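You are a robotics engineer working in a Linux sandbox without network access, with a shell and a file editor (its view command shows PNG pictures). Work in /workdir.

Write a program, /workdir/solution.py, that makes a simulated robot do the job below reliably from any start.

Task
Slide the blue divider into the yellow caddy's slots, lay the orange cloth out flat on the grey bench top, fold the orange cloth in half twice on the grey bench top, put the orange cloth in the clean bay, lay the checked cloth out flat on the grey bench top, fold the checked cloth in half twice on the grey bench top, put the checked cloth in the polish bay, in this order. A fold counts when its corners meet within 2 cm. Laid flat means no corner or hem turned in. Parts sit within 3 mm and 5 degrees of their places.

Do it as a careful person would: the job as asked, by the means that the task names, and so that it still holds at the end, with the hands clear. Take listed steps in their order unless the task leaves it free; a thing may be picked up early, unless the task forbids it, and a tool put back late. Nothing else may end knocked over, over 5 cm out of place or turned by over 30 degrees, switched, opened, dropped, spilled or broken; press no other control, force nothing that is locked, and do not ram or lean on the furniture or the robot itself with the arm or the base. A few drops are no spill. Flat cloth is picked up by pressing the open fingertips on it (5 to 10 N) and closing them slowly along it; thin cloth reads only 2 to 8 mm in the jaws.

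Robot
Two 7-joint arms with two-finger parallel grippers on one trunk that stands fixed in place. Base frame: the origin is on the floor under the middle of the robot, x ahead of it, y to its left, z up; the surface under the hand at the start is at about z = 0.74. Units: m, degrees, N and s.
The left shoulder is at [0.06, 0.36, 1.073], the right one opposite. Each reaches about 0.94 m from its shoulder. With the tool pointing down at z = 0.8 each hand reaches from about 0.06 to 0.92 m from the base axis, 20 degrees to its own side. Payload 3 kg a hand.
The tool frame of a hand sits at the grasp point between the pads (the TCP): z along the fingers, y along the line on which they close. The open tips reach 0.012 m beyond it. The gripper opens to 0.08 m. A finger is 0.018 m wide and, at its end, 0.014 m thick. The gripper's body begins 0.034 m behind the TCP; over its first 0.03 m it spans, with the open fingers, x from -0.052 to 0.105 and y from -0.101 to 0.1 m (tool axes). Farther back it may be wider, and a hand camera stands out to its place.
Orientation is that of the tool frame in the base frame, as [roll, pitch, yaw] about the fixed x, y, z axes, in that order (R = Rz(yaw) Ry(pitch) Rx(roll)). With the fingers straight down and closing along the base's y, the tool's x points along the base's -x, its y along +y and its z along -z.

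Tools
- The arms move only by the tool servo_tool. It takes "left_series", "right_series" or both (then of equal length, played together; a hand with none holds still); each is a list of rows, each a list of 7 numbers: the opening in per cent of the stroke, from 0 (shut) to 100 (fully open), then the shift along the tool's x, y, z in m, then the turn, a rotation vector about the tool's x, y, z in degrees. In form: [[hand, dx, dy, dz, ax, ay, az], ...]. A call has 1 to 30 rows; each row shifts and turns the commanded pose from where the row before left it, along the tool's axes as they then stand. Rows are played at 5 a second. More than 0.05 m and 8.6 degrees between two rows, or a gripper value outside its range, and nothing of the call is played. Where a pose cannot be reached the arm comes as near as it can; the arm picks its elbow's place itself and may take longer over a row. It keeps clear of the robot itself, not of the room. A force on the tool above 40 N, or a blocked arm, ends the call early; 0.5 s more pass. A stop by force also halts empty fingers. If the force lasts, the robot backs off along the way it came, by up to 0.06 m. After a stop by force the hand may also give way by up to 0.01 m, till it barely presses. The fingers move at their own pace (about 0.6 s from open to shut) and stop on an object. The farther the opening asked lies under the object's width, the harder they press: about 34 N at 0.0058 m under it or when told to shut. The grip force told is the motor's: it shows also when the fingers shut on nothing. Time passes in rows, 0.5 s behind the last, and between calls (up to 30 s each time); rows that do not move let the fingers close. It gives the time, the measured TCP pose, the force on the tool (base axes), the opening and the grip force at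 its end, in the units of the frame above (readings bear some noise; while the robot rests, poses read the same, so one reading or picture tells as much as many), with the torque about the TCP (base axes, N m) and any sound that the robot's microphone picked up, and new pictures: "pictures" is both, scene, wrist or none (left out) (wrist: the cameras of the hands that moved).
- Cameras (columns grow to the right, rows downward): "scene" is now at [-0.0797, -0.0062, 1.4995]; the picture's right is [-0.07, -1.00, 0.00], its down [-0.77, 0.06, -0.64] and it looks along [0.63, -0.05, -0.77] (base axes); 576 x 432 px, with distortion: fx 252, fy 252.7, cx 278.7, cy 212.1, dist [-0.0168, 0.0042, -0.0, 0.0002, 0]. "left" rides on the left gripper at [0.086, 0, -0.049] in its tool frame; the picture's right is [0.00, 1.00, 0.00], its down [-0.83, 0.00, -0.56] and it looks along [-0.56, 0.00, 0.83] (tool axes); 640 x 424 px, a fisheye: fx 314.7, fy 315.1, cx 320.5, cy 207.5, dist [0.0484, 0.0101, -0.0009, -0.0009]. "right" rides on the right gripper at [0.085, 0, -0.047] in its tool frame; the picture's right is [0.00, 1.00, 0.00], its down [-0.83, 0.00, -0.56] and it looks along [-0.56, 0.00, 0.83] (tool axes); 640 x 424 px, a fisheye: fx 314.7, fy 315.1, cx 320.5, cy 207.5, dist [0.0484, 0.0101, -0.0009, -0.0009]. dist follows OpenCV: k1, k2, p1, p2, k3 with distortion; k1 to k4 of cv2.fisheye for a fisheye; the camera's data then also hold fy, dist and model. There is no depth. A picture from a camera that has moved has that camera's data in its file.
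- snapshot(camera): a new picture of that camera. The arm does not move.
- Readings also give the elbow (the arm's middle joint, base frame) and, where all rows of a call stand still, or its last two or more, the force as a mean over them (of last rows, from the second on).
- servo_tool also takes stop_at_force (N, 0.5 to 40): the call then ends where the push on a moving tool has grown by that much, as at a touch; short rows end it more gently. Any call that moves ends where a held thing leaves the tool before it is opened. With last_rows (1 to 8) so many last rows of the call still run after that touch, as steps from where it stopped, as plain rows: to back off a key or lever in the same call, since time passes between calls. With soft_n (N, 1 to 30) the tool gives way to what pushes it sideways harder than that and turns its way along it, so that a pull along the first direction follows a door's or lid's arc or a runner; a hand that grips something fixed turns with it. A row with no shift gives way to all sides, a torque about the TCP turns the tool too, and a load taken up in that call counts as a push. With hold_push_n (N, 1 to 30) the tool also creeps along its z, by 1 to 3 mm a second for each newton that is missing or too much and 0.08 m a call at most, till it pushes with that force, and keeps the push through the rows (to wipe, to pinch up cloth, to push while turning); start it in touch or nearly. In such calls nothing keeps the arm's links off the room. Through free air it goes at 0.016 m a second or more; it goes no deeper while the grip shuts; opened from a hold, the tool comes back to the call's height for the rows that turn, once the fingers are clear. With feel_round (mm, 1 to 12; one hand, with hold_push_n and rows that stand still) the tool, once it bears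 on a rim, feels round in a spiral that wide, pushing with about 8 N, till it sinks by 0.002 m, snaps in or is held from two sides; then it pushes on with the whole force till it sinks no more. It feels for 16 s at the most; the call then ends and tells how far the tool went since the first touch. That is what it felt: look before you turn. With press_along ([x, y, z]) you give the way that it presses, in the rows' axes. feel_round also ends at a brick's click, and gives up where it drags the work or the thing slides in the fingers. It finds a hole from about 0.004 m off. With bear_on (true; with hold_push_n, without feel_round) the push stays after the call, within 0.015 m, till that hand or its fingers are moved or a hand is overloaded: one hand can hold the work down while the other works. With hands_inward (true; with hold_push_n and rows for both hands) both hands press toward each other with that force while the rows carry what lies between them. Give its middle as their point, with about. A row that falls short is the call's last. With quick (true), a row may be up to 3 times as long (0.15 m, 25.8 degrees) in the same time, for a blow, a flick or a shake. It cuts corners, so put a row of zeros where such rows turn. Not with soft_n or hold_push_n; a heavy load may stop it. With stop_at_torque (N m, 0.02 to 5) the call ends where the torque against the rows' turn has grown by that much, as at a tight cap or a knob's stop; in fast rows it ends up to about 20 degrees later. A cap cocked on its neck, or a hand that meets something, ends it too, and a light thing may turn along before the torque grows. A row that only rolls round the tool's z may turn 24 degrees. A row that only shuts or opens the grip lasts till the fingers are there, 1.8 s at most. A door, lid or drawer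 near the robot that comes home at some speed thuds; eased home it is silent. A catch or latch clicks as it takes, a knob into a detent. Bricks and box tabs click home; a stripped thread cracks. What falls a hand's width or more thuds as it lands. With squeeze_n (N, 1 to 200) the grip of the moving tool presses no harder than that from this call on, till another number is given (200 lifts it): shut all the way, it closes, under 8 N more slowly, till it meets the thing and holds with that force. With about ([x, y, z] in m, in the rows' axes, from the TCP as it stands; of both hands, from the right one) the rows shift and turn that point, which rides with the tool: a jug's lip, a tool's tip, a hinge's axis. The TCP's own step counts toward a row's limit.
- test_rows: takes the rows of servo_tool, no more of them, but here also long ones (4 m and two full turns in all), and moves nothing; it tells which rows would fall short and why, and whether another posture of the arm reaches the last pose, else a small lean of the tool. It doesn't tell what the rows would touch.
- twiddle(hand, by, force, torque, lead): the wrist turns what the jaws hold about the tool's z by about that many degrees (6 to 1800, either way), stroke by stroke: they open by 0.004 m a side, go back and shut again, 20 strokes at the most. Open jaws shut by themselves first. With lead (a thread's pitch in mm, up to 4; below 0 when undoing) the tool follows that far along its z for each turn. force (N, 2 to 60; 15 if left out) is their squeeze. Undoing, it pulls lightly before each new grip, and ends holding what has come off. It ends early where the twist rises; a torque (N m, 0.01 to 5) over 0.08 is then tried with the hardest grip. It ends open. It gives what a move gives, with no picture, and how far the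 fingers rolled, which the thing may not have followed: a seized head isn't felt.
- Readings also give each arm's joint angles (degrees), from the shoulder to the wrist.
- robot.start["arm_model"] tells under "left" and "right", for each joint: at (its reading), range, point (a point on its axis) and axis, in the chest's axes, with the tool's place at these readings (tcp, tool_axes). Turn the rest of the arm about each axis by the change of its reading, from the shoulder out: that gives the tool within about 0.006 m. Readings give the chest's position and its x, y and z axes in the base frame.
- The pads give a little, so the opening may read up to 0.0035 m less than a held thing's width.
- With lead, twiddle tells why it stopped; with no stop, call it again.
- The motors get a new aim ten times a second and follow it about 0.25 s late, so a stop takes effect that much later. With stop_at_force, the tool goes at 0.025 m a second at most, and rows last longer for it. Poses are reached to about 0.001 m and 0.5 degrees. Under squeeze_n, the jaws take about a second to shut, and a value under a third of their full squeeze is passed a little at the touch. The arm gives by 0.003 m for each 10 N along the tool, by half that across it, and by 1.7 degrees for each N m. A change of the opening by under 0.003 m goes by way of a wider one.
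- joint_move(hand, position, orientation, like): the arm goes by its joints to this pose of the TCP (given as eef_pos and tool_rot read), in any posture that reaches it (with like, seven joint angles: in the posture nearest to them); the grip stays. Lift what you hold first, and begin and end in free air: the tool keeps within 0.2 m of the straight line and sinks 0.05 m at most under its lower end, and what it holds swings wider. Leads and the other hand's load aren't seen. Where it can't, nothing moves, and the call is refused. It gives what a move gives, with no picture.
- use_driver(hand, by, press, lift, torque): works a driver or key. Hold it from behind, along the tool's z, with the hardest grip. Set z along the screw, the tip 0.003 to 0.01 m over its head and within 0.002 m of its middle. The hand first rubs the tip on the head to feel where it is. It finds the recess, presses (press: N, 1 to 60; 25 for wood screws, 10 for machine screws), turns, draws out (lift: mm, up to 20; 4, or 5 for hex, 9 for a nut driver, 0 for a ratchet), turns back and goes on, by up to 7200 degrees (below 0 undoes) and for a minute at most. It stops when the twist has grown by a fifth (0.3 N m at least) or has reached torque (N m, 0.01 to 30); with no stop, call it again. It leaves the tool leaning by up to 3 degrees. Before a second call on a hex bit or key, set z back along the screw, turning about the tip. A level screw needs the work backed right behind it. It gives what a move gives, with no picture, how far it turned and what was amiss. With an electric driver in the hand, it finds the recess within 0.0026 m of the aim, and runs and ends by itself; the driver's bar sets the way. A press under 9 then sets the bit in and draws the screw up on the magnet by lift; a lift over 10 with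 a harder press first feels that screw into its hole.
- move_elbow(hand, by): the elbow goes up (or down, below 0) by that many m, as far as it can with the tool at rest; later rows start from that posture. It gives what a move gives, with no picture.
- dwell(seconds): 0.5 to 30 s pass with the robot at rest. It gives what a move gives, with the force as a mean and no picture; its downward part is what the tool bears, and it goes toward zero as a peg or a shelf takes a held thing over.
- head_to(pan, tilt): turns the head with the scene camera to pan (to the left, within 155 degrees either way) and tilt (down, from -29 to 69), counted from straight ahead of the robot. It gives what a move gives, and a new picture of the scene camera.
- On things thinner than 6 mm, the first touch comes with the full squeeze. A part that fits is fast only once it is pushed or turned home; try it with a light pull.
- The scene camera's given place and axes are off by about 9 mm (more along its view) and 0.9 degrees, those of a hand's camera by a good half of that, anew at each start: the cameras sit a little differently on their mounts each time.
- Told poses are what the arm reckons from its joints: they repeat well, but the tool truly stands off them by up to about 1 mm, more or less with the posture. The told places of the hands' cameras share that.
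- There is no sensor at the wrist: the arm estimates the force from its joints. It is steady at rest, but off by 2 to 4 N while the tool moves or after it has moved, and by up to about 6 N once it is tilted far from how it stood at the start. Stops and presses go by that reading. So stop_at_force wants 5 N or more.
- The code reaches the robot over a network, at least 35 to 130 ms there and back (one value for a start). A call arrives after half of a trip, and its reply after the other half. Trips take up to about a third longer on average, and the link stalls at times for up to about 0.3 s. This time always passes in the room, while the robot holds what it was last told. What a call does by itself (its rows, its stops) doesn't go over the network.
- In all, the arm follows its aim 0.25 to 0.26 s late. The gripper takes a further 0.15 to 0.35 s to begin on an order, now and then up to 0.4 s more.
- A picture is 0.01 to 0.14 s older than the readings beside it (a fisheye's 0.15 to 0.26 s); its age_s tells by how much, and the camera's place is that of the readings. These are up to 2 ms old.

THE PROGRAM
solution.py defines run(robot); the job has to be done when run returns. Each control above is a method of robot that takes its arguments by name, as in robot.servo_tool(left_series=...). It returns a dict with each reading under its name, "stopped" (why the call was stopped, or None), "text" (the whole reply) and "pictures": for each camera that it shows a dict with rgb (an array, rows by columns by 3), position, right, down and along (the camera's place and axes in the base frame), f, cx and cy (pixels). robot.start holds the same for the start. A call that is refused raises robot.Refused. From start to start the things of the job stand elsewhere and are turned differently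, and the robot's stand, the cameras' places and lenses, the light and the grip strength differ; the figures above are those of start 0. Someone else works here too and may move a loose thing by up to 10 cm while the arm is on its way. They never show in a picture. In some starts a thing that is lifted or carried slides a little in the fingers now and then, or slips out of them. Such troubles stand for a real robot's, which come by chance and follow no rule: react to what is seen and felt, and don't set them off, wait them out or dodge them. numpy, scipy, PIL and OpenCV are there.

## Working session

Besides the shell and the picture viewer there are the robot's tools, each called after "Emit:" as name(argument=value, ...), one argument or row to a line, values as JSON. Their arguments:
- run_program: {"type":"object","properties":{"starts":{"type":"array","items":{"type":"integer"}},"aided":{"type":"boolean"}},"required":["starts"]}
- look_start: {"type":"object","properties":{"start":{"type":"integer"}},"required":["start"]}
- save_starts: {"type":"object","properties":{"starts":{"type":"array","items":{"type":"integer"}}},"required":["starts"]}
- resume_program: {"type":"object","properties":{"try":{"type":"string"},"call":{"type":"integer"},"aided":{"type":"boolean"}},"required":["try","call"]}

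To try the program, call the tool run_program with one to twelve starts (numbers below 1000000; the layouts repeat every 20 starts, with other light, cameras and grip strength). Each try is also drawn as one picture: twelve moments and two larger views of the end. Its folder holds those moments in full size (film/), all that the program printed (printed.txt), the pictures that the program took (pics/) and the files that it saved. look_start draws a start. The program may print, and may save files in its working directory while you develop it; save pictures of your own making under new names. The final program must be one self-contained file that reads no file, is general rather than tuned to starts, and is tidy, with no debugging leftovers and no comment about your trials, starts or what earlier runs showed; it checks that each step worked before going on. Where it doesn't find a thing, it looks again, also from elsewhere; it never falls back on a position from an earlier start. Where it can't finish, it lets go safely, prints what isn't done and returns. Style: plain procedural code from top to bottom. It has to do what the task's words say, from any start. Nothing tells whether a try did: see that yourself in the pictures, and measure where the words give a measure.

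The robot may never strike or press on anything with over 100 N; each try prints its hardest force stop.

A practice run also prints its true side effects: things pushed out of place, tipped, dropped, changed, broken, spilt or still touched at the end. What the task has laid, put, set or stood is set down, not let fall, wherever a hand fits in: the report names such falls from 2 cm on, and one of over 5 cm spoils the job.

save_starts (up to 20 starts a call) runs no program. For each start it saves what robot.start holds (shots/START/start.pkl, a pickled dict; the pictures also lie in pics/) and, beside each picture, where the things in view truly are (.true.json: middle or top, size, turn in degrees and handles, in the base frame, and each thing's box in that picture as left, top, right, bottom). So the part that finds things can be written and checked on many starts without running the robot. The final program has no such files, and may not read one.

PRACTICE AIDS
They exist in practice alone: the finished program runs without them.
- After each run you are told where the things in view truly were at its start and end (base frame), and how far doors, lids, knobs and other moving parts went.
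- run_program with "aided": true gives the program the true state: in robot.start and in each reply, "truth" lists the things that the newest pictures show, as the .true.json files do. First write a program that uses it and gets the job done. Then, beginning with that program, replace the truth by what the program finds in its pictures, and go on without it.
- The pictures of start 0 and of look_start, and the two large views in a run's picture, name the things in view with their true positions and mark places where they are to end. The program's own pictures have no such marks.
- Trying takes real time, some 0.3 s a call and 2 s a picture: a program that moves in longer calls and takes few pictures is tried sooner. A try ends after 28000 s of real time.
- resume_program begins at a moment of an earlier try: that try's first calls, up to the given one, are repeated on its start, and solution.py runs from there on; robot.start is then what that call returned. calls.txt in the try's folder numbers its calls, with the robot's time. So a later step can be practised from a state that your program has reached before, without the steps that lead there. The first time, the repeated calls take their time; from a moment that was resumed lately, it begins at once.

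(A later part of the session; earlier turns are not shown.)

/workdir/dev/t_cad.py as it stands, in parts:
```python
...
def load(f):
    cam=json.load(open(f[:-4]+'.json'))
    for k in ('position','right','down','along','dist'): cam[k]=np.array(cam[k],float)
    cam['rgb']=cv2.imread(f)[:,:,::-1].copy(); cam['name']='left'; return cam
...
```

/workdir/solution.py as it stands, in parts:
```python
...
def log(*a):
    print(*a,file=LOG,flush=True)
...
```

```bash
cd /workdir && cat > dev/t_ear2.py <<'EOF'
import sys,re,glob,json,pickle,os,numpy as np
os.chdir('/tmp'); G={}; exec(open('/workdir/solution.py').read(),G)
def C(l): return np.array(json.loads(re.search(r'(\[\[.*?\]\])',l).group(1)),float)
for run in sys.argv[1].split(','):
 for f in sorted(glob.glob('/workdir/runs/%s_start*/log.txt'%run)):
    L=open(f).read().split('\n'); st=re.search(r'start(\d+)',f).group(1)
    for i,l in enumerate(L):
        if l.startswith('look'): look=l[4:6]
        if l.strip().startswith('seen'): c=C(l); nm=l.split()[1]; top=re.search(r'top (\S+)',l).group(1)
        if 'flat?' in l: c0=c; look0=look; fl=l.strip()[6:28]; top0=top
        if l.startswith('FOLD_FIRST'): f1=True
        if l.startswith('FOLDED') and f1:
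            f1=False
            d=pickle.load(open(f[:-7]+'top%s.pkl'%look0,'rb'))
            q,_,_=G['measure'](d['outline'],np.full(2,0.274))
            D=np.linalg.norm(c0[:,None,:2]-1000*q[None],axis=2); off=D.min(1); pos=D.argmin(1)
            bl=1000*np.linalg.norm(G['nearest'](d['outline'],q)-q,axis=1)[pos]
            p=[int(float(x)) for x in re.search(r'PAIRS \[(.*)\]',l).group(1).split()]
            print(run,st,nm,look0,'pos',pos,'off',off.astype(int),'blunt',bl.astype(int),'z',(c0[:,2]-740).astype(int),'top',top0,'| F1 z',(c[:,2]-740).astype(int),'pairs',p[:2],'<<<' if p[1]>10 else '')
EOF
python3 dev/t_ear2.py 067,068,069
```

```text
067 136 ora 13 pos [1 2 3 0] off [2 4 3 5] blunt [1 5 4 2] z [6 1 9 1] top 0.749 | F1 z [ 1  3 13  3] pairs [5, 11] <<<
067 136 che 22 pos [2 1 0 3] off [3 2 4 2] blunt [6 2 1 3] z [1 2 5 2] top 0.747 | F1 z [4 1 1 4] pairs [4, 4] 
067 137 ora 26 pos [0 1 2 3] off [6 3 3 1] blunt [0 2 5 4] z [1 1 5 1] top 0.747 | F1 z [1 6 8 3] pairs [3, 5] 
067 137 ora 52 pos [2 3 0 1] off [0 1 0 8] blunt [4 4 5 6] z [1 1 3 1] top 0.75 | F1 z [9 1 1 6] pairs [8, 11] <<<
067 137 che 71 pos [1 2 3 0] off [1 1 4 6] blunt [3 3 7 3] z [1 1 1 1] top 0.746 | F1 z [2 1 1 3] pairs [9, 22] <<<
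067 138 ora 17 pos [2 3 0 1] off [4 3 4 4] blunt [4 2 2 1] z [ 1  1 10  1] top 0.75 | F1 z [7 3 1 6] pairs [1, 3] 
067 138 ora 27 pos [0 3 2 1] off [4 2 2 2] blunt [2 4 4 1] z [1 1 2 7] top 0.747 | F1 z [2 3 4 1] pairs [2, 3] 
067 138 che 36 pos [2 1 0 3] off [ 0 15  6  4] blunt [5 7 1 4] z [ 1 10  6 14] top 0.754 | F1 z [ 3  1  2 19] pairs [5, 20] <<<
067 139 ora 12 pos [1 2 3 0] off [3 2 1 2] blunt [2 3 3 2] z [1 1 9 9] top 0.749 | F1 z [ 1  2 11  1] pairs [2, 10] 
067 139 che 26 pos [0 3 2 1] off [3 3 7 3] blunt [2 4 3 0] z [ 1  6 14  6] top 0.754 | F1 z [ 1  7 16  1] pairs [7, 18] <<<
067 139 che 39 pos [2 3 0 1] off [1 2 1 3] blunt [3 4 4 1] z [3 1 1 1] top 0.747 | F1 z [9 5 8 7] pairs [4, 18] <<<
067 139 che 54 pos [3 2 1 0] off [1 4 5 2] blunt [4 2 1 3] z [ 7 11  2  4] top 0.751 | F1 z [ 9 13  3  1] pairs [8, 12] <<<
067 140 ora 08 pos [1 0 3 2] off [2 5 2 1] blunt [4 1 3 2] z [1 2 1 3] top 0.745 | F1 z [1 1 3 4] pairs [2, 4] 
067 140 che 18 pos [2 1 0 3] off [3 7 4 1] blunt [3 7 1 3] z [ 5 15 13  2] top 0.755 | F1 z [12  1  1  5] pairs [8, 12] <<<
067 141 ora 08 pos [1 0 3 2] off [3 6 2 1] blunt [3 1 4 1] z [1 1 1 7] top 0.747 | F1 z [1 1 3 8] pairs [2, 7] 
067 141 che 20 pos [3 2 1 0] off [2 5 3 5] blunt [5 4 2 3] z [1 1 7 3] top 0.748 | F1 z [1 1 1 1] pairs [9, 17] <<<
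067 141 che 28 pos [1 2 3 0] off [4 2 0 5] blunt [2 2 5 2] z [5 6 1 1] top 0.748 | F1 z [ 1 11  2  1] pairs [2, 10] 
067 141 che 45 pos [2 3 0 1] off [1 0 6 8] blunt [2 5 0 3] z [4 1 5 6] top 0.749 | F1 z [5 5 1 1] pairs [6, 7] 
067 142 ora 09 pos [2 3 0 1] off [2 4 4 4] blunt [4 6 2 2] z [3 1 8 1] top 0.748 | F1 z [4 3 1 1] pairs [4, 15] <<<
067 142 ora 18 pos [1 2 3 0] off [9 1 2 2] blunt [4 3 3 5] z [ 1  1  9 10] top 0.752 | F1 z [ 4  5 11  4] pairs [9, 15] <<<
067 142 ora 37 pos [3 0 1 2] off [3 5 4 3] blunt [5 2 4 4] z [ 1  1 10  5] top 0.752 | F1 z [10  8  1  9] pairs [4, 10] 
067 142 che 52 pos [0 1 2 3] off [3 5 2 5] blunt [2 3 4 4] z [ 6  2  1 11] top 0.751 | F1 z [ 1  1  1 13] pairs [3, 17] <<<
067 142 che 68 pos [1 0 3 2] off [ 3  5 11 10] blunt [4 5 7 6] z [ 1 11 16 19] top 0.759 | F1 z [ 8  1 21 21] pairs [15, 23] <<<
067 143 ora 08 pos [1 0 3 2] off [4 4 1 3] blunt [1 3 6 2] z [2 2 1 1] top 0.746 | F1 z [1 1 2 2] pairs [1, 5] 
067 143 ora 17 pos [3 2 1 0] off [2 2 6 4] blunt [3 4 2 4] z [2 3 1 1] top 0.753 | F1 z [11  5  5  8] pairs [6, 6] 
067 143 che 29 pos [0 1 2 3] off [0 3 3 0] blunt [6 2 0 6] z [1 1 4 1] top 0.748 | F1 z [1 5 8 3] pairs [6, 6] 
067 144 ora 08 pos [1 0 3 2] off [4 2 2 1] blunt [0 3 5 3] z [1 2 1 2] top 0.745 | F1 z [2 1 3 4] pairs [2, 3] 
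067 144 che 25 pos [1 2 3 0] off [4 5 2 5] blunt [1 5 5 2] z [1 1 1 1] top 0.749 | F1 z [3 3 3 2] pairs [4, 25] <<<
067 145 ora 06 pos [2 3 0 1] off [2 1 8 6] blunt [4 4 1 4] z [1 1 8 3] top 0.748 | F1 z [3 3 1 1] pairs [2, 2] 
067 145 che 25 pos [3 0 1 2] off [4 2 5 9] blunt [7 3 2 7] z [1 1 1 9] top 0.749 | F1 z [ 9  7 10 15] pairs [2, 14] <<<
067 145 che 40 pos [2 1 0 3] off [2 3 2 3] blunt [3 2 1 5] z [ 1  7 11  1] top 0.753 | F1 z [2 1 1 5] pairs [2, 9] 
067 146 ora 27 pos [1 0 3 2] off [ 0  2  3 16] blunt [3 3 2 8] z [ 1  1  6 10] top 0.751 | F1 z [10 11 12 12] pairs [4, 20] <<<
067 146 ora 54 pos [3 0 1 2] off [2 2 3 2] blunt [3 3 5 4] z [ 1  1 12  1] top 0.752 | F1 z [9 7 1 1] pairs [3, 4] 
067 146 che 63 pos [3 2 1 0] off [0 0 1 2] blunt [4 4 1 2] z [ 1  1 10  4] top 0.75 | F1 z [3 7 1 1] pairs [2, 8] 
067 147 ora 08 pos [1 0 3 2] off [2 4 4 1] blunt [2 1 3 2] z [1 2 1 3] top 0.745 | F1 z [1 1 2 5] pairs [1, 5] 
067 147 che 35 pos [1 0 3 2] off [ 2 12  0  0] blunt [1 6 4 5] z [ 3 10  8  1] top 0.751 | F1 z [ 2  1 12  4] pairs [8, 11] <<<
067 147 che 69 pos [3 2 1 0] off [4 3 4 4] blunt [2 5 0 0] z [14  8  5  1] top 0.754 | F1 z [15 13  1 12] pairs [4, 14] <<<
068 200 che 09 pos [2 3 0 1] off [2 2 5 4] blunt [6 5 1 2] z [1 1 1 1] top 0.747 | F1 z [2 6 5 1] pairs [3, 3] 
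068 201 che 12 pos [2 1 0 3] off [0 5 6 1] blunt [2 4 0 4] z [7 2 7 1] top 0.747 | F1 z [8 1 1 3] pairs [3, 7] 
068 202 che 08 pos [1 0 3 2] off [0 8 1 3] blunt [2 1 5 2] z [5 1 1 1] top 0.747 | F1 z [1 4 5 4] pairs [1, 4] 
068 203 che 10 pos [1 0 3 2] off [2 2 1 4] blunt [2 1 6 4] z [10  1  1  7] top 0.75 | F1 z [3 1 2 8] pairs [4, 5] 
068 205 che 08 pos [2 1 0 3] off [2 4 5 1] blunt [1 4 3 5] z [1 1 1 1] top 0.747 | F1 z [3 1 1 3] pairs [2, 4] 
068 209 che 11 pos [2 3 0 1] off [1 2 7 3] blunt [6 5 1 2] z [1 1 1 3] top 0.747 | F1 z [3 2 1 1] pairs [4, 4] 
068 211 che 14 pos [1 2 3 0] off [1 2 4 5] blunt [2 3 5 2] z [1 1 1 1] top 0.746 | F1 z [4 5 3 1] pairs [3, 3] 
069 148 ora 08 pos [1 0 3 2] off [4 4 3 0] blunt [2 1 7 3] z [1 2 4 1] top 0.745 | F1 z [1 1 6 3] pairs [4, 5] 
069 148 che 16 pos [1 2 3 0] off [ 4  0  4 12] blunt [2 4 4 6] z [ 1  1  2 11] top 0.751 | F1 z [1 2 5 1] pairs [2, 4] 
069 149 ora 06 pos [2 3 0 1] off [1 1 6 3] blunt [4 4 1 2] z [1 1 5 1] top 0.747 | F1 z [2 5 1 1] pairs [3, 5] 
069 149 che 13 pos [2 3 0 1] off [0 2 4 4] blunt [4 2 1 2] z [1 1 6 1] top 0.747 | F1 z [2 4 1 1] pairs [2, 4] 
069 150 ora 07 pos [1 2 3 0] off [3 3 3 3] blunt [3 3 3 2] z [1 1 3 7] top 0.747 | F1 z [1 3 4 1] pairs [4, 5] 
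069 150 che 18 pos [2 3 0 1] off [0 6 4 3] blunt [3 4 2 2] z [ 1 12  2  1] top 0.752 | F1 z [ 2 13  1  1] pairs [3, 13] <<<
069 150 che 38 pos [3 2 1 0] off [2 3 1 3] blunt [4 5 3 1] z [6 1 1 1] top 0.747 | F1 z [7 5 4 1] pairs [3, 6] 
069 151 ora 06 pos [2 3 0 1] off [1 3 5 5] blunt [4 4 1 0] z [3 1 4 3] top 0.748 | F1 z [3 5 1 1] pairs [2, 5] 
069 151 che 22 pos [1 0 3 2] off [2 6 2 6] blunt [1 0 5 8] z [1 2 6 1] top 0.748 | F1 z [1 1 8 3] pairs [7, 21] <<<
069 152 ora 08 pos [1 0 3 2] off [2 1 2 1] blunt [2 2 3 3] z [1 2 1 1] top 0.745 | F1 z [1 1 2 3] pairs [1, 3] 
069 152 che 25 pos [1 0 3 2] off [4 3 1 7] blunt [2 3 5 5] z [ 5  1  5 17] top 0.757 | F1 z [ 2  6  9 22] pairs [6, 25] <<<
069 153 ora 06 pos [2 3 0 1] off [2 3 6 3] blunt [4 5 1 2] z [1 1 2 3] top 0.748 | F1 z [3 4 1 1] pairs [3, 5] 
069 153 che 14 pos [2 3 0 1] off [0 2 6 4] blunt [2 4 1 1] z [1 1 1 1] top 0.748 | F1 z [2 3 1 1] pairs [2, 4] 
069 154 ora 10 pos [0 3 2 1] off [5 2 2 4] blunt [0 3 6 1] z [1 1 1 3] top 0.746 | F1 z [1 3 2 1] pairs [2, 5] 
069 155 ora 06 pos [2 3 0 1] off [2 3 4 5] blunt [7 3 2 1] z [1 1 7 4] top 0.747 | F1 z [2 7 1 1] pairs [2, 7] 
069 155 ora 19 pos [1 2 3 0] off [4 5 5 2] blunt [1 1 4 3] z [ 1 13 11  2] top 0.755 | F1 z [ 3 10 13  1] pairs [9, 14] <<<
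069 155 che 28 pos [1 2 3 0] off [5 2 3 7] blunt [5 2 3 1] z [ 1  1 11  8] top 0.751 | F1 z [ 4  6 13  1] pairs [2, 12] <<<
069 156 ora 14 pos [3 0 1 2] off [1 1 1 6] blunt [4 5 2 7] z [1 1 5 1] top 0.75 | F1 z [5 4 1 4] pairs [4, 14] <<<
069 157 ora 08 pos [1 0 3 2] off [6 3 3 1] blunt [2 3 2 5] z [1 2 1 1] top 0.753 | F1 z [1 1 3 4] pairs [2, 3] 
069 157 che 17 pos [2 1 0 3] off [1 6 3 3] blunt [4 1 4 5] z [1 1 1 1] top 0.749 | F1 z [3 1 1 3] pairs [11, 18] <<<
069 157 che 25 pos [2 1 0 3] off [1 4 4 1] blunt [5 0 2 5] z [ 1  1 11  1] top 0.751 | F1 z [3 1 1 6] pairs [4, 6] 
069 157 che 39 pos [1 0 3 2] off [2 1 3 2] blunt [3 1 1 3] z [ 1  9  8 12] top 0.752 | F1 z [ 5  2 10 15] pairs [8, 13] <<<
069 157 che 51 pos [0 1 2 3] off [2 2 4 3] blunt [2 3 5 6] z [5 1 1 1] top 0.751 | F1 z [1 2 3 3] pairs [2, 5] 
069 158 ora 06 pos [2 3 0 1] off [1 4 7 2] blunt [4 2 1 2] z [2 1 7 3] top 0.748 | F1 z [3 4 1 1] pairs [3, 4] 
069 158 che 23 pos [1 0 3 2] off [2 2 1 6] blunt [1 2 4 7] z [2 1 1 1] top 0.751 | F1 z [1 4 6 4] pairs [4, 14] <<<
069 158 che 34 pos [0 3 2 1] off [2 1 2 1] blunt [3 4 3 1] z [ 4  1 10  1] top 0.751 | F1 z [ 3  3 11  9] pairs [3, 7] 
069 159 ora 06 pos [2 3 0 1] off [2 3 9 2] blunt [5 1 0 3] z [1 1 4 3] top 0.746 | F1 z [3 4 1 1] pairs [2, 4] 
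```

```bash
cd /workdir && cat dev/x37.py; for r in 045 062; do python3 dev/t_line.py $r | cut -c1-520; done
```

```text
PATIENCE=300
def run(robot):
    robot = Spy(robot)
    W.update(robot=robot, now=robot.start, sunk={}, seen={}, trail=np.zeros(2), opening=dict.fromkeys(HANDS, STROKE),
             chance=np.random.default_rng(0), mount={camera: np.zeros(6) for camera in ("scene", *HANDS)}, divider=(np.zeros(3), np.eye(3)))
    survey(); W["name"]="orange"
    travel({"left": resting("left")})
    shove("orange", look_at("orange"), np.array([0.50, W["wall"]+0.118]))
    W["name"]="checked"; clear_away("checked")
    if put_away("checked","polish"): say("CHECKED DONE")
    print("end")
112  ##DIVIDER 53##[4.8] 3:.28P^~ 4:.28P[2.6/2] 5:.92[2/2]H2 6:.76S 7:.97[2/2]H0 8:.70S 9:.99 <F1[2/2] 10:ok6> <F2~ 11:ok6>~ 12:ok6>[3.5]d[4.4] 13:ok12>[4.0] STOWED23 ##ORANGE 387## 14:.17D[4.4] 15:.29P[9/2] 16:.47P^[3.7/2] 17:.56P[2/2.6] 18:.93**[2/2]H2 19:.82S 20:.97[2.6/7]H0 21:.78S 22:.99 <F1[2/2] 23:ok5> <F2~ 24:ok5>~ 25:ok5>~ 26:ok5>[3.7]d[4.8] 27:ok16>[8] 28:ok16>[4.4] STOWED22 t=790 

113  ##DIVIDER 57##[8] 3:.28P[2/3.8] 4:.40P^[2.7/2.7] 5:.94[2.7/2]H0 6:.77S 7:.79[7/3.4]H2 8:.56S 9:.98[3.4/2]H0 10:.72S 11:.99 <F1[2.7/2] 12:ok6> <F2[3.8]d[3.4] 13:BAD30> U.26D[4.6]^~! 15:.20D[5.3] 16:.30P[10/2.7] 17:.38P[3.0/3.8] 18:.34Pf[3.4/3.4] 19:.32P[2/4.9] 20:.36Pf~ 21:.36D*[3.0] 22:.29P****[4.9/3.4] 23:.78^[2/2.7]H2 24:.73S 25:.97 <F1[2/2.7] 26:ok8> <F2[3.4]d[4.9] 27:ok20>[4.2] STOWED24 ##ORANGE 782## t=782 

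114  ##DIVIDER 52##[4.3] 3:.29P~ 4:.29P~ 5:.29Pf~ 6:.29P[10/2] 7:.78[2/8]H2 8:.73S 9:.96[2/2]H0 10:.73S*~ 11:.78S 12:1.00 <F1[2.7/2.9] 13:ok3> <F2[3.2]d[4.0]~! 14:BAD149> U.28D[3.3] 16:.19Pf[8/11] 17:.24Pf[2/4.0] 18:.48P[2/8] 19:.61P[2/9] 20:.67P^[2/9] 21:.64Pf^[3.4/2] 22:.82[2.9/3.2]H2 23:.73S 24:.98 <F1[3.4/2.7] 25:ok16> <F2[3.3]d[3.7] 26:ok24>[3.2] STOWED20 ##ORANGE 729## 27:.24D[4.0] 28:.29P[2/2.9] t=783 

115  ##DIVIDER 54##[6] 3:.28P~ 4:.28P[3.6/2] 5:.69P[2/3.6]~~~~~~ t=222 

116  ##DIVIDER 145##[3.8] 3:.28P[2/4.6] 4:.75T3 5:.77[9/2.7]H2 6:.68S 7:.97[2/2]H0 8:.69S 9:.98 <F1[2/2] 10:ok6> <F2[7]R 11:ok6>[7]R 12:BAD6> U.48***[2/2] 14:.80S 15:.97[2/2]H0 16:.69S 17:.98 <F1[2/2] 18:ok9> <F2[5.4]d[4.6] 19:ok11>[6] STOWED17 ##ORANGE 629## 20:.17D[6] 21:.21Pf[3.8/2.7] 22:.33Pf[2/8] 23:.71Pf[2/2.7] 24:.85[7/8]H2 t=795 

117  ##DIVIDER 55##[5.0] 3:.28P[2/2] 4:.89[2/2]H2 5:.75S 6:.96[2/2]H0 7:.77S 8:.81^[2/3.1]H2 9:.73S~ 10:.99 <F1[2/2] 11:ok4> <F2[3.1]d[4.5] 12:ok13>[3.6] STOWED17 ##ORANGE 386## 13:.22D[7] 14:.29P[4.2/2] 15:.82^[2/2]H2 16:.80S 17:.97 <F1[2/2] 18:ok3> <F2[3.4]d[3.9] 19:ok26>[7] STOWED10 FETCH[0] FETCH[0] FETCH[0] FETCH[1] FETCH[0] FETCH[0] t=805 

118  ##DIVIDER 54##[8] 3:.28P[2/3.7] 4:.81[6/2]H2 5:.75S 6:.96[2/4.6]H0 7:.71S 8:.98 <F1[2/2] 9:ok6> <F2[6]R 10:ok7>[6]R 11:ok7>[7]R 12:ok7>[6]R 13:ok7> U.48*[5.0/9] 15:.40D*[2] 16:.27Pf[5.0/3.7] 17:.51Pf[3.6/2] 18:.83[5.4/2]H2 19:.76S 20:.97 <F1[2/2] 21:ok4> <F2[3.7]d[4.3] 22:ok16>[8] 23:ok15>[3.4] STOWED36 FETCH[2] 26:.17P[3.7/6] 27:.52Pf[2/2.7] 28:.82[5.3/8]H0 t=796 

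119  ##DIVIDER 56##[4.2] 3:.29P[2/2] 4:.80T3 5:.83^[0/2]H2 6:.84[2/2]H0 7:.78S 8:.78[3.0/3.0]H2 9:.53S 10:.98[2/2]H0 11:.74S 12:1.00 <F1[2/2] 13:ok3> <F2[3.4]d[4.2] 14:ok13>[4.4] STOWED10 ##ORANGE 408## 15:.20D[2.7] 16:.26P[2.8/2] 17:.48P[2/2] 18:.55P^[3.1/2] 19:.54P[2/2] 20:.95[2/10]H0 21:.75S 22:.98 <F1[2/2] 23:ok14> <F2[3.3]d[4.2] 24:ok16>[3.8] STOWED21 ##CHECKED 724## t=724 

120  ##DIVIDER 77##[4.6] 3:.29P[2/3.0]~!~ 4:.23P[2.9/5.0] 5:.33Pf[3.0/10] 6:.45Pf[12/3.0] 7:.53P^[2.6/3.2] 8:.64P[10/3.2] 9:.81T1 10:.81[3.0/3.0]H2 11:.58S*~ 12:.60S*~ 13:.74S 14:.98[2/2]H0 15:.77S 16:.80^[3.0/3.0]H2 17:.67S 18:.96T1 19:.95^[11/2]H0 20:.72S 21:.97Pf**^[2/0] 22:.92T1 23:.91T3 24:.92T1 25:.93[2.6/2]H0 26:.67S*~ 27:.80S t=792 

121  ##DIVIDER 56##[4.8] 3:.29P^[2/2] 4:.91T3 5:.92[2/2]H0 6:.81S 7:.83^[2/2.9]H2 8:.74S 9:.96^[2/2]H0 10:.69S 11:.99 <F1[2/2] 12:ok4> <F2[3.4]d[4.1] 13:ok13>[7] STOWED16 ##ORANGE 401## 14:.22D[4.6] 15:.27P[3.6/2] 16:.44Pf[2/2] 17:.76[2/9]H2 18:.79S 19:.96^[2/2]H0 20:.74S 21:.98^[2/2]H0 22:.74S 23:.97 <F1[2/2] 24:ok9> <F2[3.1]d[3.8] 25:ok17>[11] 26:ok17>[3.1] STOWED27 FETCH[0] FETCH[2] t=798 

122  ##DIVIDER 55##[4.7] 3:.28P^[2/2] 4:.59P[2/2] 5:.95[2/0]H0 6:.88^[2/2]H2 7:.75S 8:.96[2/0]H0 9:.89*[2/2]H2 10:.72S 11:.96Pf**[2/2] 12:.89[2/2]H2 13:.75S 14:.98 <F1[2/2] 15:ok3> <F2[3.2]d[4.0] 16:ok10>[3.2] STOWED25 ##ORANGE 486## 17:.19D[3.6] 18:.26P[2/2] 19:.69Pf^[2/2] 20:.72D[2]^~! 21:.19Pf^[3.2/4.0]~~ 22:.23D[3.2] 23:.33P^[9/2.9] 24:.48Pf^[3.2/2] 25:.46P[4.3/2.9] 26:.89[2/2]H2 t=807 

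123  ##DIVIDER 56##[4.4] 3:.28P[2/8] 4:.78[10/2]H2 5:.78S 6:.98[2/2]H0 7:.70S 8:.99 <F1^[2/2] 9:ok4> <F2[3.2]d[4.0] 10:ok14>[3.6] STOWED13 ##ORANGE 322## 11:.21D[7] 12:.19P[3.4/2] 13:.43P[2.8/2] 14:.54P^[2/2] 15:.77T3 16:.76[2/2]H2 17:.78S 18:.98 <F1[2/2] 19:ok6> <F2[11]R 20:BAD5> U.48**[3.6/10] 22:.35D[3.6] 23:.39Pf[3.8/2] 24:.53Pf[1/2]! 25:.48Pf[7/2] 26:.87[2/2.8]H2 t=786 

124  ##DIVIDER 52##^[3.7] 3:.28P[2/4.4]^~!^~^~ 4:.20P[2.6/3.3] 5:.33P[2/2.6] 6:.57Pf[2/2.6] 7:.77[2/9]H2 8:.74S 9:.98 <F1[2/2] 10:ok11> <F2~[3.7]d[4.4] 11:ok9>[3.0][3.7] STOWED14 ##ORANGE 382## 12:.18D[4.8] 13:.21Pf^[4.1/3.3] 14:.43P[3.0/6] 15:.82T3 16:.81[2/2.6]H0 17:.69S 18:.62P[2/2] 19:.93^[2.6/2]H0 20:.76S 21:.69P[2.6/3.0] 22:.76[2/2]H2 23:.77S 24:.96[2/2]H0 25:.76S 26:.70D[3.3] 27:.36Pf[2/2.6] 28:.67Pf[2/2] 29:.82[2.6/2]H2 30:.84S 31:.97[2/3.0]H0 t=906 

125  ##DIVIDER 52##[4.6] 3:.29P[2/2] 4:.92[2.6/2]H0 5:.76S 6:.78[4.6/2.9]H2 7:.54S*~ 8:.59S 9:.99 <F1[2/2] 10:ok12> <F2[2.9]d[3.8] 11:ok10>[2.6][3.8] STOWED16 ##ORANGE 358## 12:.17D[4.1] 13:.23P[4.6/3.2] 14:.50Pf^[3.8/2] 15:.51P[6/2.9] 16:.60P[4.6/2] 17:.65Pf[3.2/3.2] 18:.68Pf[2/2] 19:.82[10/2]H2 20:.84S 21:.98 <F1[2/2] 22:ok17> <F2^[3.2]d[4.1] 23:BAD15> U.26D[4.1] 25:.29Pf[10/2] 26:.37Pf[2/2] 27:.36P[2.6/3.2] 28:.43Pf[2/2.6] 29:.45Pf[2.9/2] t=906 

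126  ##DIVIDER 54##[8] 3:.29P^[2/2] 4:.90T3 5:.93[2/2]H0 6:.70S 7:.97 <F1[2/2] 8:ok6> <F2[6]d[3.9] 9:ok10>[5.1][4.4] STOWED12 ##ORANGE 318## 10:.17D[8] 11:.21P[3.7/2.8] 12:.61Pf[3.9/2] 13:.71Pf[0/2] 14:.70Pf[7/1]! 15:.71P[13/3.0] 16:.69P[2.8/2] 17:.77T1 18:.77[2/2.8]H2 19:.80S 20:.97 <F1[2/2] 21:ok4> <F2[8]R 22:ok4>[3.2]d[5.1] 23:ok11>[3.9][4.4] STOWED14 ##CHECKED 709## t=709 

127  ##DIVIDER 55##[6] 3:.28P[2/3.2]^~! 4:.16P[5.4/6] 5:.52D[11] 6:.42P[3.1/9] 7:.74[8/2]H2 8:.73S 9:.97[2/5.2]H0 10:.72S 11:.99 <F1[2/2] 12:ok4> <F2[8]R 13:ok5>[8]R 14:ok5>[7]d[4.1] 15:ok9>[2][4.3] STOWED11 ##ORANGE 512## 16:.20D[4.5] 17:.23Pf[5.4/6] 18:.39Pf[7/2.7] 19:.37P^[2.9/3.1] 20:.31Pf[7/6] 21:.43P[3.4/4.9]^~! 22:.17P[5.4/10] 23:.47Pf[7/2] 24:.64P[12/4.9] 25:.67Pf^[2/2] 26:.88[3.4/2]*~!H2 27:.64P[7/11] t=921 

128  ##DIVIDER 55##[7] 3:.28P[2.6/8]^~!^~ 4:.18P[4.6/2.9] 5:.38P[9/2.9] 6:.45P^[2.9/2.6] 7:.69P[5.3/2] 8:.69Pf*[3.7/2] 9:.60Pf^[2/2] 10:.62Pf[8/5.3] 11:.63D[10] 12:.47P[7/7] 13:.68Pf[2/7] 14:.81[2/5.1]H0 15:.75T2 16:.77[2/3.3]H2 17:.72S 18:.98[2/4.6]H0 19:.70S 20:.99^[2/2.6]H0 21:.79S 22:.78[7/6]H2 23:.54S 24:.98[2/9]H0 25:.71S 26:.98 <F1[4.8/2] 27:ok16> <F2[5.3]d[3.3] 28:BAD36> U.26D[4.4] t=891 

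129  ##DIVIDER 100##[7] 3:.28P[2.7/4.8] 4:.57P[2/2] 5:.93[2/2]H0 6:.77S 7:.77[11/4.8]H2 8:.83S 9:.97[2/5.0]H0 10:.70S 11:.97[2/5.0]H0 12:.71S 13:.98 <F1[4.0/5.0] 14:ok15> <F2[7]d[3.6] 15:BAD23> U.26D[7] 17:.24Pf[8/2] 18:.27Pf[5.0/3.8]^~! 19:.15D[9] 20:.21Pf^[4.2/5.3] 21:.19P[6/7] 22:.76[3.8/2]H0 23:.54Pf*[2/2] 24:.82^[2/2]H2 25:.72S 26:.97[5.3/2]H0 27:.69S 28:.98 <F1[2/2] 29:ok5> <F2[4.0]d[4.4] 30:ok14>[6][3.8] STOWED19 ##ORANGE 986## t=986 

130  ##DIVIDER 55##[4.8] 3:.29P~^[2/3.0] 4:.52P[2.9/2] 5:.88*[2.6/2]H2 6:.77S 7:.98 <F1[2.8/2.8] 8:ok6> <F2~[6]d[3.8] 9:ok11>[3.5][4.7] STOWED12 ##ORANGE 358## 10:.17D[4.4] 11:.20P[2/8] 12:.72^[2.6/2]H2 13:.74S*~ 14:.95S 15:.98[3.2/10]H0 16:.72S 17:.99 <F1[2/2] 18:ok9> <F2[5.0]d[4.0] 19:BAD13> U.26D[4.7] 21:.35P[3.4/2] 22:.47P[2.9/2] 23:.52Pf^[2/2] 24:.50Pf^[2/2] 25:.85[4.4/4.4]H2 26:.77S 27:.99 <F1[2/2] 28:ok7> <F2~^[0]R 29:ok7>[3.4]d[3.4] 30:BAD21> U.27D[4.9] t=970 

131  ##DIVIDER 79##[4.6] 3:.29P~[2/3.4] 4:.42P[2/2] 5:.94[2/2]H0 6:.77S 7:.78^[3.0/2.9]H2 8:.65S 9:.98 <F1[2/2] 10:ok6> <F2[3.3]d[3.3] 11:BAD12> U.25D[3.0] 13:.42Pf[2/2] 14:.40Pf[2/2.9] 15:.41Pf^^[3.2/2] 16:.72P[2.9/2.9] 17:.74^[2/2]H2 18:.77S 19:.98 <F1[2/2] 20:ok8> <F2[3.4]d[3.7] 21:BAD12> U.25D[4.3] 23:.24Pf[3.3/2]~ 24:.20P[10/4.3]~ 25:.28Pf[5.1/2.9] 26:.29Pf^[4.6/3.3] 27:.35P^[3.4/2] 28:.45P[2/2] 29:.95[2/2]H0 t=905 

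132  ##DIVIDER 51##[7] 3:.28P[3.0/8]^~!^~^~ 4:.25P**^[2/2.7] 5:.41P^[3.0/3.0] 6:.71Pf[2/2] 7:.88^[2/2]H2 8:.78S 9:.98 <F1[2/2] 10:ok8> <F2[6]d[3.8] 11:ok9>[5.3][4.6] STOWED18 ##ORANGE 397## 12:.20D[4.6] 13:.33P[7/0] 14:.35P[7/2] 15:.43Pf[8/2] FETCH[4.9]~ 17:.21P^^[3.0/2.7] 18:.31P[2/8] 19:.53Pf[2/2] 20:.59P[4.9/8]! 21:.16D[10]~! 22:.17Pf[2/3.0] 23:.69Pf[2/3.0] 24:.75[7/2]H0 25:.66S 26:.57P[9/2.7] 27:.85T3 28:.85[10/2]H2 t=901 

133  ##DIVIDER 53##[4.9] 3:.28P~^^[2/2.8] 4:.51P[2.8/2] 5:.97[7/2]H0 6:.73S 7:.99 <F1[2/2] 8:ok4> <F2[3.4]d[4.0] 9:ok14>[3.2][3.8] STOWED25 ##ORANGE 345## 10:.22D[3.8] 11:.21P***[3.1/2] 12:.62Pf[7/2] 13:.86[2/5.0]H2 14:.77S 15:.98T1 16:.96[2/2]H0 17:.74S 18:1.00 <F1[2/2] 19:ok4> <F2[3.4]d[3.8] 20:BAD62> U.29D[3.4] 22:.36Pf[10/2] 23:.61P[3.5/2] 24:.77[2/4.7]H2 25:.78S 26:.95T1 27:.95[2/2]H0 28:.74S 29:.99 <F1[2/2] 30:ok4> <F2[3.6]d[4.8] 31:BAD47> U.27D[3.0] t=926 

134  ##DIVIDER 56##[4.8] 3:.29P^[2.7/2] 4:.83[2/2]H2 5:.78S 6:.97[3.0/2.7]H0 7:.70S*~ 8:.70S 9:.99 <F1[2/2] 10:ok5> <F2[3.6]d[4.8] 11:ok13>[3.9][3.7] STOWED15 ##ORANGE 364## 12:.18D^[6] 13:.25Pf[3.9/2] 14:.75^[2/10]H2 15:.74S 16:.97^[2/2]H0 17:.69S 18:.97 <F1[2/2] 19:ok4> <F2[3.6]d[4.0] 20:BAD12> U.26D[5.0] 22:.29Pf[4.0/2.7] 23:.29P[3.0/2] 24:.32P[7/0] 25:.33Pf[3.2/4.6] 26:.34P[10/2]^~! 27:.31Pf[3.6/3.7] 28:.36D[2] 29:.29Pf^[6/3.6] t=902 

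135  ##DIVIDER 55##[4.8] 3:.28P~[10/3.5] 4:.38P[2/2] 5:.94[2/2]H0 6:.78S 7:.79[11/3.0]H2 8:.54S 9:.99 <F1[2/2] 10:ok5> <F2[3.0]d[3.7] 11:ok17>[3.0][3.2] STOWED10 ##ORANGE 385## 12:.23D[4.6] 13:.29P[3.2/2.8] 14:.41P[11/2] 15:.58Pf^[3.2/2] 16:.73Pf[3.7/2.8] 17:.71Pf[4.6/2] 18:.69D[3.0] 19:.48P[3.2/1] 20:.61P^[2/2] 21:.63P^^[2.8/2] 22:.94[2/2]H0 23:.83S 24:.75[2/3.0]H2 25:.52D[4.8] 26:.33P**[2/3.2] 27:.28P[2/3.2] 28:.29Pf[11/3.5] t=915 
```

```bash
cd /workdir && python3 dev/t_line.py 068 | cut -c1-420;  python3 dev/t_ear.py 068 | grep che | cut -c1-300; python3 dev/t_ear.py 067 | cut -c1-330
```

```text
200 VV 4:.30V 5:.31P[3.3/7] 6:.67P[2.6/2.6] 7:.93[2/2]H0 8:.69S 9:.97 <F1[2/2] 10:ok3> <F2[7]d[4.4] 11:ok8>[5.2][4.4] STOWED12 ##CHECKED 313## t=313 

201 VV 4:.30V 5:.30P[4.4/0] 6:.31P[9/2] 7:.62P[3.1/2] 8:.68 9:.70P[2.9/2.6] 10:.74[2/6]H2 11:.75S 12:.96 <F1[2/2] 13:ok7> <F2[3.4]d[4.2] 14:ok17>[5.2][4.2] STOWED12 ##CHECKED 372## t=372 

202 VV 4:.31V 5:.38P[2/4.3] 6:.90*^[2/2]H2 7:.82S 8:.97 <F1[2/2] 9:ok4> <F2[6]d[3.9] 10:ok9>[2.9][3.9] STOWED13 ##CHECKED 275## t=275 

203 VV 4:.30V 5:.31P[2/3.6] 6:.49P[2/3.3] 7:.97 8:.98[2/2]H0 9:.70S 10:.98 <F1[2/2] 11:ok5> <F2[3.3]d[3.9] 12:ok12>[2.7][3.9] STOWED13 ##CHECKED 325## t=325 

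204 VV 4:.30V 5:.32P[4.0/6] 6:.53P[4.0/2] 7:.63P[2.6/2] 8:.70P[3.6/2] 9:.70P[2/2] 10:.80 11:.79[3.4/2]H2 12:.85S t=312 

205 VV 4:.30V 5:.31P[2/5.0] 6:.58P[2/2]H9 7:.83S 8:.98 <F1[2/2] 9:ok4> <F2[3.2]d[4.0] 10:ok9>[3.6][4.0] STOWED14 ##CHECKED 273## t=273 

206 VV 4:.29V 5:.31P[2.7/2] 6:.60P[3.4/3.0] 7:.75 8:.75[3.8/2]H0 9:.40P****[18/10]! 10:.81P***[2.7/2] 11:.92^[2/11]H0 t=299 

207 VV 4:.29V 5:.31P[3.9/2] 6:.53P[4.4/2] 7:.62P^[2.8/2] 8:.69P[3.0/2] 9:.61 10:.62P[11/3.0]H9 11:.73S 12:.95[2/2]H0 t=322 

208 VV 4:.29V 5:.31P[2/0] 6:.32P[2/0] 7:.33 8:.35P[0/3.2] 9:.36P[2.7/2.9] 10:.69P[2/2]H9 11:.79S 12:.95^[10/2]H0 13:.76S t=300 

209 VV 4:.29V 5:.31P[2.9/3.8] 6:.51 7:.55P[2.7/2] 8:.86 9:.83^[2/2]H2 10:.62S 11:.98 <F1^[2/2] 12:ok4> <F2[3.4]d[10] 13:BAD97> U.30D[2] t=302 

210 VV 4:.28V 5:.38P[2/2] 6:.82 7:.84[2/10]H0 8:.55S*~ 9:.58S*~ 10:.65S*~ 11:.78S 12:.89~ 13:.89^[2/2]H0 14:.67S*~ t=307 

211 VV 4:.29V 5:.31P^[3.0/2] 6:.55P[4.8/2] 7:.62 8:.62P[2/3.0]H9 9:.75S 10:.96[2/2]H0 11:.63S 12:.65P[2.7/2]H9 13:.62S 14:.98 <F1[2/2] 15:ok3> <F2[3.0]d[4.2] 16:ok11>[2.7][3.9] STOWED13 ##CHECKED 419## t=419 

200 che p2@23 p3@23 p1@23 p0@23 [. . . .] [. . . .] <3>
201 che p2@21 p3@23 p3@24 p1@24 p0@25 p2@21 p1@23 [. . . .] <7>
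202 che p1@22 p0@23 [. . . .] <4>
203 che p2@23 p3@21 p1@11 [. . . .] [. . . .] [. . . .] <5>
204 che p2@21 p3@23 p0@20 p3@24 p0@20 p3@24
205 che p2@25 [. . . .] <4>
206 che p2@22 p3@24 p0@24 h1@26 p3@23 p0@22 p3@14 p0@23 [11 . . 16] h3@29
207 che p2@23 p3@25 p1@12 p0@24 p2@11 p3@27 p0@24 [. . . .]
208 che p2@22 p3@24 p2@23 p3@22 p2@20 p3@23 [. . . .]
209 che p2@23 p3@24 h1@16 h0@8 [. . . .] <4>
210 che p1@23 p0@20
211 che p2@22 p3@22 p1@15 p0@24 [11 . . .] [. . . .] <3>
136 ora p2@18 p3@22 p1@25 p0@18 h0@10 h0@13 h0@14 p3@28 p0@25 [. . . .] <11>
136 che p3@21 p0@23 [. . . .] [. . . .] <4>
137 ora p2@17 p3@21 h0@25 h3@29 p1@25 p2@24 [. . . 12] [. . . 12] [. . . 12] p1@12 p2@12 [. . . .] [. . . .] p0@26 p1@24 [. . . .] [. . . .] <5> d2@7 d3@18 p2@21 d2@30 d2@29 p2@24 p1@21 p3@9 p0@21 h2@18 h3@24 p2@9 p3@16 p1@21 p2@18 p0@25 p3@14 h2@22 h3@16 [. . . .] [. . . .] <11>
137 che d1@27 d2@22 p0@16 p0@25 p0@26 p1@21 h3@24 h0@13 [. . . .] <22> h2@21 h1@19
138 ora p2@18 p3@23 [. . . .] [. . . .] h2@19 h3@20 [. . . 91] p2@21 p3@25 [. . . .] <3> p2@20 [. . . .] [. . . .] <3>
138 che p1@22 p2@22 p0@21 p2@20 p3@22 [. 15 . .] <20>
139 ora p2@18 p3@22 p1@26 p0@18 h0@18 h0@19 h0@22 [. . . .] [. . . .] <10>
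139 che p3@16 p1@23 p2@22 p1@26 p2@20 p3@25 [. . . .] [. . . .] <18> p0@22 p0@24 p1@23 p0@22 [. 26 . .] h1@26 [. . . .] <18> d1@12 p2@14 p2@24 p3@14 p3@15 p3@11 p3@16 p1@13 p0@14 p2@23 [. . . .] <12> d1@26 p1@17 p0@23 p3@11 [13 11 . .] h0@12 h3@17 [. 14 . .] [. 16 . .] [. 16 . .] p2@21 p1@21 [11 20 . .] [. 20 . .] [. 21 . .] [. 
140 ora p2@20 p3@22 [. . . .] [. . . .] <4>
140 che d2@29 p2@17 p2@28 p1@20 p3@24 p0@18 [. . . .] [. . . .] <12>
141 ora p2@25 p3@27 [. . . .] [. . . .] <7>
141 che d3@24 p0@19 p2@6 p0@21 p1@21 [. . . .] [. . . .] <17> p2@21 p1@17 [. . . .] [. . . .] <10> p3@18 p3@4 p3@11 p3@11 p2@7 d1@24 d2@20 p1@22 p0@23 [. . . .] [. . . .] <7>
142 ora p2@20 p3@22 p1@25 p0@19 [25 . . .] [. 13 . .] [. . . .] <15> d1@16 p3@16 p2@11 p1@16 p3@28 p0@17 [. . . .] <15> d2@25 p2@22 p1@26 p2@20 p1@16 p2@18 p1@16 p2@24 d0@5 p2@19 p3@23 p1@13 p3@15 p1@23 p2@23 [. 11 . 14] [. . . .] [. . . .] <10>
142 che d1@19 p0@19 p3@20 p2@19 [. . . .] [. . . .] <17> d1@29 p1@24 p0@20 [. 13 . .] h1@4 h0@20 [. . . .] h2@28 h3@19 [. . 11 .] <23>
143 ora p2@18 p3@21 [. . . .] [. . . .] <5> p3@19 p2@16 p3@8 [. . . .] <6>
143 che d1@23 d0@27 p0@30 p2@21 p3@22 [. . . 13] [. . . .] <6> <5> d3@7 p1@18 p0@22 p0@25 p0@9 p0@12 p0@11 d2@25 p3@10 p0@27 [. . . 15] [. . . 16] [. . . 18] [. . . 15] h3@29 p1@21 p2@26 [. . . .] h1@12 h2@20 [. . . 14] [. . . 13] p1@26 p0@26 [. . . 16] h2@26 h3@6 [. . . 22] [. . . 21] p2@24 p1@25 [. . . 23] h2@26 h1@1 [. 11 . 2
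144 ora p2@17 p3@22 [. . . .] [. . . .] <3>
144 che p3@23 p0@2 p2@18 p1@23 [. 23 . .] h2@20 h1@6 [. . . .] [. 23 . .] h1@26 [. . . .] <25>
145 ora p2@21 p3@23 [. . . .] <2>
145 che p1@23 p0@16 h0@19 h3@22 p1@25 p2@24 [. . . .] h1@10 h2@17 h0@16 h3@17 [. . . .] <14> d3@16 p3@19 p3@20 p3@10 p0@27 p2@21 p1@23 [. 12 . 14] h2@22 h1@15 [. . . .] [. . . .] <9>
146 ora p2@16 p3@23 [. . . .] h3@21 p1@23 p0@23 [. . . .] p2@24 p3@23 [. . . .] h2@25 h3@26 p1@23 p0@21 [. . . .] [. . . 18] h2@25 h3@2 [. . . 16] <20> d3@11 p1@13 p2@22 p1@22 [. . . 15] h2@22 h1@16 h2@27 h1@16 p0@24 p3@18 [. . . .] [. . . .] [. . . .] [. . . .] [. . . .] [. . . .] [. . . .] [. . . .] <4>
146 che d2@20 p1@22 p0@24 p1@22 [. . . .] [. . . .] <8>
147 ora p2@17 p3@23 [. . . .] [. . . .] <5>
147 che d2@21 p3@22 p0@5 p1@23 p0@14 p1@23 p0@12 p1@24 p0@8 p1@25 p0@22 p1@23 p0@16 p1@19 p0@13 p1@19 p1@25 p0@21 [. . . .] h1@12 h0@16 [. . . .] p2@24 p3@24 [. . 12 .] h2@26 h3@20 [. 12 . .] <11> d3@19 p3@23 p2@21 p2@15 p0@21 p0@23 p1@18 [. . . .] [. . . .] [. 15 . .] [. . . .] [. 14 . .] [. 21 . .] p2@24 p1@14 [. . . .] [. . .
```

```bash
cd /workdir && for s in 148 149 150 151 152 153 154 155 156 157 158 159; do echo $s; grep -E "^(look|    seen che)" runs/069_start$s/log.txt | grep -B1 "seen che" | grep -v '^--' | head -10 | sed -E 's/ elb.*//; s/open.*top/top/; s/sides.*//' | paste - - ; done; cat dev/t_tops.py
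```

```text
148
look01 #39 t=64(129)	    seen che [[744, -353, 744], [733, -242, 743], [680, -193, 744], [653, -366, 745]] top 0.796 
look02 #45 t=80(167)	    seen che [[818, -518, 741], [832, -419, 742], [743, -355, 741], [718, -475, 741]] top 0.782 
look11 #161 t=352(967)	    seen che [[818, -518, 741], [832, -419, 742], [743, -355, 741], [718, -475, 741]] top 0.782 
look12 #167 t=370(1008)	    seen che [[625, -256, 741], [664, -136, 745], [557, -68, 741], [540, -206, 741]] top 0.782 
look13 #179 t=404(1152)	    seen che [[642, -303, 741], [644, -247, 759], [621, -39, 741], [536, -103, 741]] top 0.773 
149
look01 #39 t=62(112)	    seen che [[744, -353, 744], [733, -242, 743], [680, -193, 744], [653, -366, 745]] top 0.796 
look02 #45 t=79(148)	    seen che [[820, -513, 741], [815, -412, 742], [739, -354, 741], [676, -518, 741]] top 0.778 
look09 #140 t=287(789)	    seen che [[820, -513, 741], [815, -412, 742], [739, -354, 741], [676, -518, 741]] top 0.778 
look10 #146 t=305(828)	    seen che [[635, -245, 741], [644, -137, 745], [553, -65, 741], [496, -232, 741]] top 0.779 
look11 #158 t=343(940)	    seen che [[463, -306, 741], [441, -31, 741], [715, -46, 743], [738, -268, 741]] top 0.763 
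150
look01 #39 t=65(129)	    seen che [[694, -403, 744], [683, -292, 743], [630, -243, 744], [603, -416, 745]] top 0.796 
look02 #45 t=81(165)	    seen che [[821, -560, 741], [813, -459, 743], [733, -402, 741], [678, -568, 741]] top 0.78 
look10 #149 t=316(900)	    seen che [[821, -560, 741], [813, -459, 743], [733, -402, 741], [678, -568, 741]] top 0.78 
look11 #155 t=334(942)	    seen che [[625, -382, 748], [642, -188, 745], [546, -114, 741], [496, -282, 741]] top 0.775 
look12 #167 t=369(1040)	    seen che [[703, -351, 759], [701, -86, 741], [442, -72, 741], [440, -349, 741]] top 0.759 
151
look01 #103 t=165(271)	    seen che [[794, -304, 744], [783, -193, 743], [730, -143, 744], [703, -317, 745]] top 0.796 
look02 #109 t=182(314)	    seen che [[820, -460, 741], [837, -358, 742], [741, -304, 741], [679, -470, 741]] top 0.777 
look10 #205 t=411(1026)	    seen che [[820, -460, 741], [837, -358, 742], [741, -304, 741], [679, -470, 741]] top 0.777 
look11 #211 t=428(1085)	    seen che [[626, -198, 741], [658, -77, 745], [550, -17, 741], [495, -186, 741]] top 0.779 
look12 #223 t=458(1194)	    seen che [[444, -135, 741], [487, 13, 751], [701, 13, 752], [678, -177, 754]] top 0.771 
152
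look01 #39 t=63(126)	    seen che [[744, -353, 744], [733, -242, 743], [680, -193, 744], [653, -366, 745]] top 0.796 
look02 #47 t=81(165)	    seen che [[818, -512, 741], [834, -411, 742], [735, -355, 741], [690, -534, 741]] top 0.778 
look11 #165 t=365(1016)	    seen che [[818, -512, 741], [834, -411, 742], [735, -355, 741], [690, -534, 741]] top 0.778 
look12 #171 t=383(1052)	    seen che [[630, -244, 741], [656, -127, 745], [546, -69, 741], [506, -245, 741]] top 0.78 
look13 #178 t=402(1123)	    seen che [[631, -246, 742], [658, -125, 745], [538, -69, 749], [501, -245, 741]] top 0.786 
153
look01 #41 t=64(115)	    seen che [[794, -303, 744], [783, -192, 743], [730, -143, 744], [703, -316, 745]] top 0.796 
look02 #47 t=80(151)	    seen che [[821, -459, 741], [835, -358, 742], [742, -304, 741], [672, -437, 741]] top 0.777 
look09 #137 t=287(767)	    seen che [[821, -459, 741], [835, -358, 742], [742, -304, 741], [672, -437, 741]] top 0.777 
look10 #143 t=305(806)	    seen che [[632, -193, 741], [657, -80, 745], [552, -20, 741], [494, -187, 742]] top 0.778 
look11 #155 t=337(896)	    seen che [[471, -183, 741], [453, 27, 741], [639, 51, 744], [689, -171, 750]] top 0.763 
154
look01 #58 t=90(164)	    seen che [[694, -303, 744], [683, -192, 743], [630, -143, 744], [603, -316, 745]] top 0.796 
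look02 #66 t=108(209)	    seen che [[820, -462, 741], [815, -362, 742], [736, -304, 741], [674, -466, 741]] top 0.779 
look13 #179 t=367(966)	    seen che [[820, -462, 741], [815, -362, 742], [736, -304, 741], [674, -466, 741]] top 0.779 
look14 #185 t=384(1007)	    seen che [[610, -279, 759], [648, -98, 746], [552, -16, 741], [495, -181, 741]] top 0.778 
look15 #197 t=416(1141)	    seen che [[561, -301, 742], [677, -268, 741], [666, 1, 742], [539, -24, 745]] top 0.764 
155
look01 #39 t=62(107)	    seen che [[794, -354, 744], [783, -243, 743], [730, -193, 744], [703, -367, 745]] top 0.796 
look02 #47 t=81(146)	    seen che [[821, -511, 741], [816, -412, 742], [741, -353, 741], [676, -515, 741]] top 0.777 
look22 #274 t=621(1796)	    seen che [[821, -511, 741], [816, -412, 742], [741, -353, 741], [676, -515, 741]] top 0.777 
look23 #280 t=639(1916)	    seen che [[631, -251, 741], [643, -134, 745], [556, -64, 741], [498, -231, 741]] top 0.779 
look24 #292 t=672(2030)	    seen che [[660, -314, 741], [562, -268, 741], [704, -57, 746], [557, -119, 743]] top 0.766 
156
look01 #39 t=64(107)	    seen che [[744, -353, 744], [733, -242, 743], [680, -193, 744], [653, -366, 745]] top 0.796 
look02 #47 t=84(147)	    seen che [[818, -513, 741], [830, -411, 742], [731, -355, 741], [682, -527, 741]] top 0.778 
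look17 #219 t=514(1332)	    seen che [[818, -513, 741], [830, -411, 742], [731, -355, 741], [682, -527, 741]] top 0.778 
look18 #225 t=532(1374)	    seen che [[630, -254, 741], [657, -132, 745], [542, -71, 741], [502, -246, 741]] top 0.78 
look19 #232 t=555(1433)	    seen che [[625, -257, 741], [659, -130, 745], [525, -73, 749], [498, -248, 742]] top 0.785 
157
look01 #39 t=62(110)	    seen che [[744, -354, 744], [733, -243, 743], [680, -193, 744], [653, -367, 745]] top 0.796 
look02 #47 t=81(150)	    seen che [[819, -511, 741], [815, -411, 743], [737, -353, 741], [677, -517, 741]] top 0.777 
look11 #159 t=358(981)	    seen che [[819, -511, 741], [815, -411, 743], [737, -353, 741], [677, -517, 741]] top 0.777 
look12 #165 t=375(1018)	    seen che [[629, -252, 741], [641, -134, 745], [551, -66, 741], [497, -233, 741]] top 0.78 
look13 #172 t=392(1080)	    seen che [[631, -255, 742], [647, -132, 745], [548, -67, 745], [494, -233, 741]] top 0.786 
158
look01 #41 t=65(131)	    seen che [[744, -304, 744], [733, -193, 743], [680, -143, 744], [653, -317, 745]] top 0.796 
look02 #47 t=82(168)	    seen che [[819, -463, 741], [835, -361, 742], [736, -304, 741], [690, -484, 741]] top 0.777 
look09 #135 t=297(861)	    seen che [[819, -463, 741], [835, -361, 742], [736, -304, 741], [690, -484, 741]] top 0.777 
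look10 #143 t=316(899)	    seen che [[628, -203, 741], [659, -80, 745], [545, -18, 741], [505, -196, 741]] top 0.779 
look11 #156 t=352(1007)	    seen che [[610, -306, 741], [548, -237, 741], [635, 20, 742], [543, -74, 743]] top 0.76 
159
look01 #72 t=111(207)	    seen che [[794, -304, 744], [783, -193, 743], [730, -143, 744], [703, -317, 745]] top 0.796 
look02 #78 t=127(247)	    seen che [[818, -464, 741], [829, -365, 742], [742, -307, 741], [688, -484, 741]] top 0.777 
look09 #168 t=330(890)	    seen che [[818, -464, 741], [829, -365, 742], [742, -307, 741], [688, -484, 741]] top 0.777 
look10 #174 t=347(934)	    seen che [[630, -199, 741], [662, -80, 745], [555, -18, 741], [504, -194, 741]] top 0.78 
look11 #185 t=380(1030)	    seen che [[518, 35, 743], [552, 1, 746], [650, 49, 746], [637, 45, 742]] top 0.789 
import sys,cv2,numpy as np
T=[]
for a in sys.argv[2:]:
    st,r=a.split(':'); lo,hi=(r.split('-')+[r])[:2] if '-' in r else (r,r)
    for k in range(int(lo),int(hi)+1):
        im=cv2.imread('/workdir/runs/%s_start%s/top%02d.png'%(sys.argv[1],st,k))
        im=im[:,60:440].copy(); cv2.putText(im,'%s/%d'%(st,k),(5,20),0,0.6,(255,255,255),2); T.append(im)
while len(T)%4: T.append(T[0]*0)
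cv2.imwrite('/workdir/view/m.png',np.vstack([np.hstack(T[i:i+4]) for i in range(0,len(T),4)]))
```

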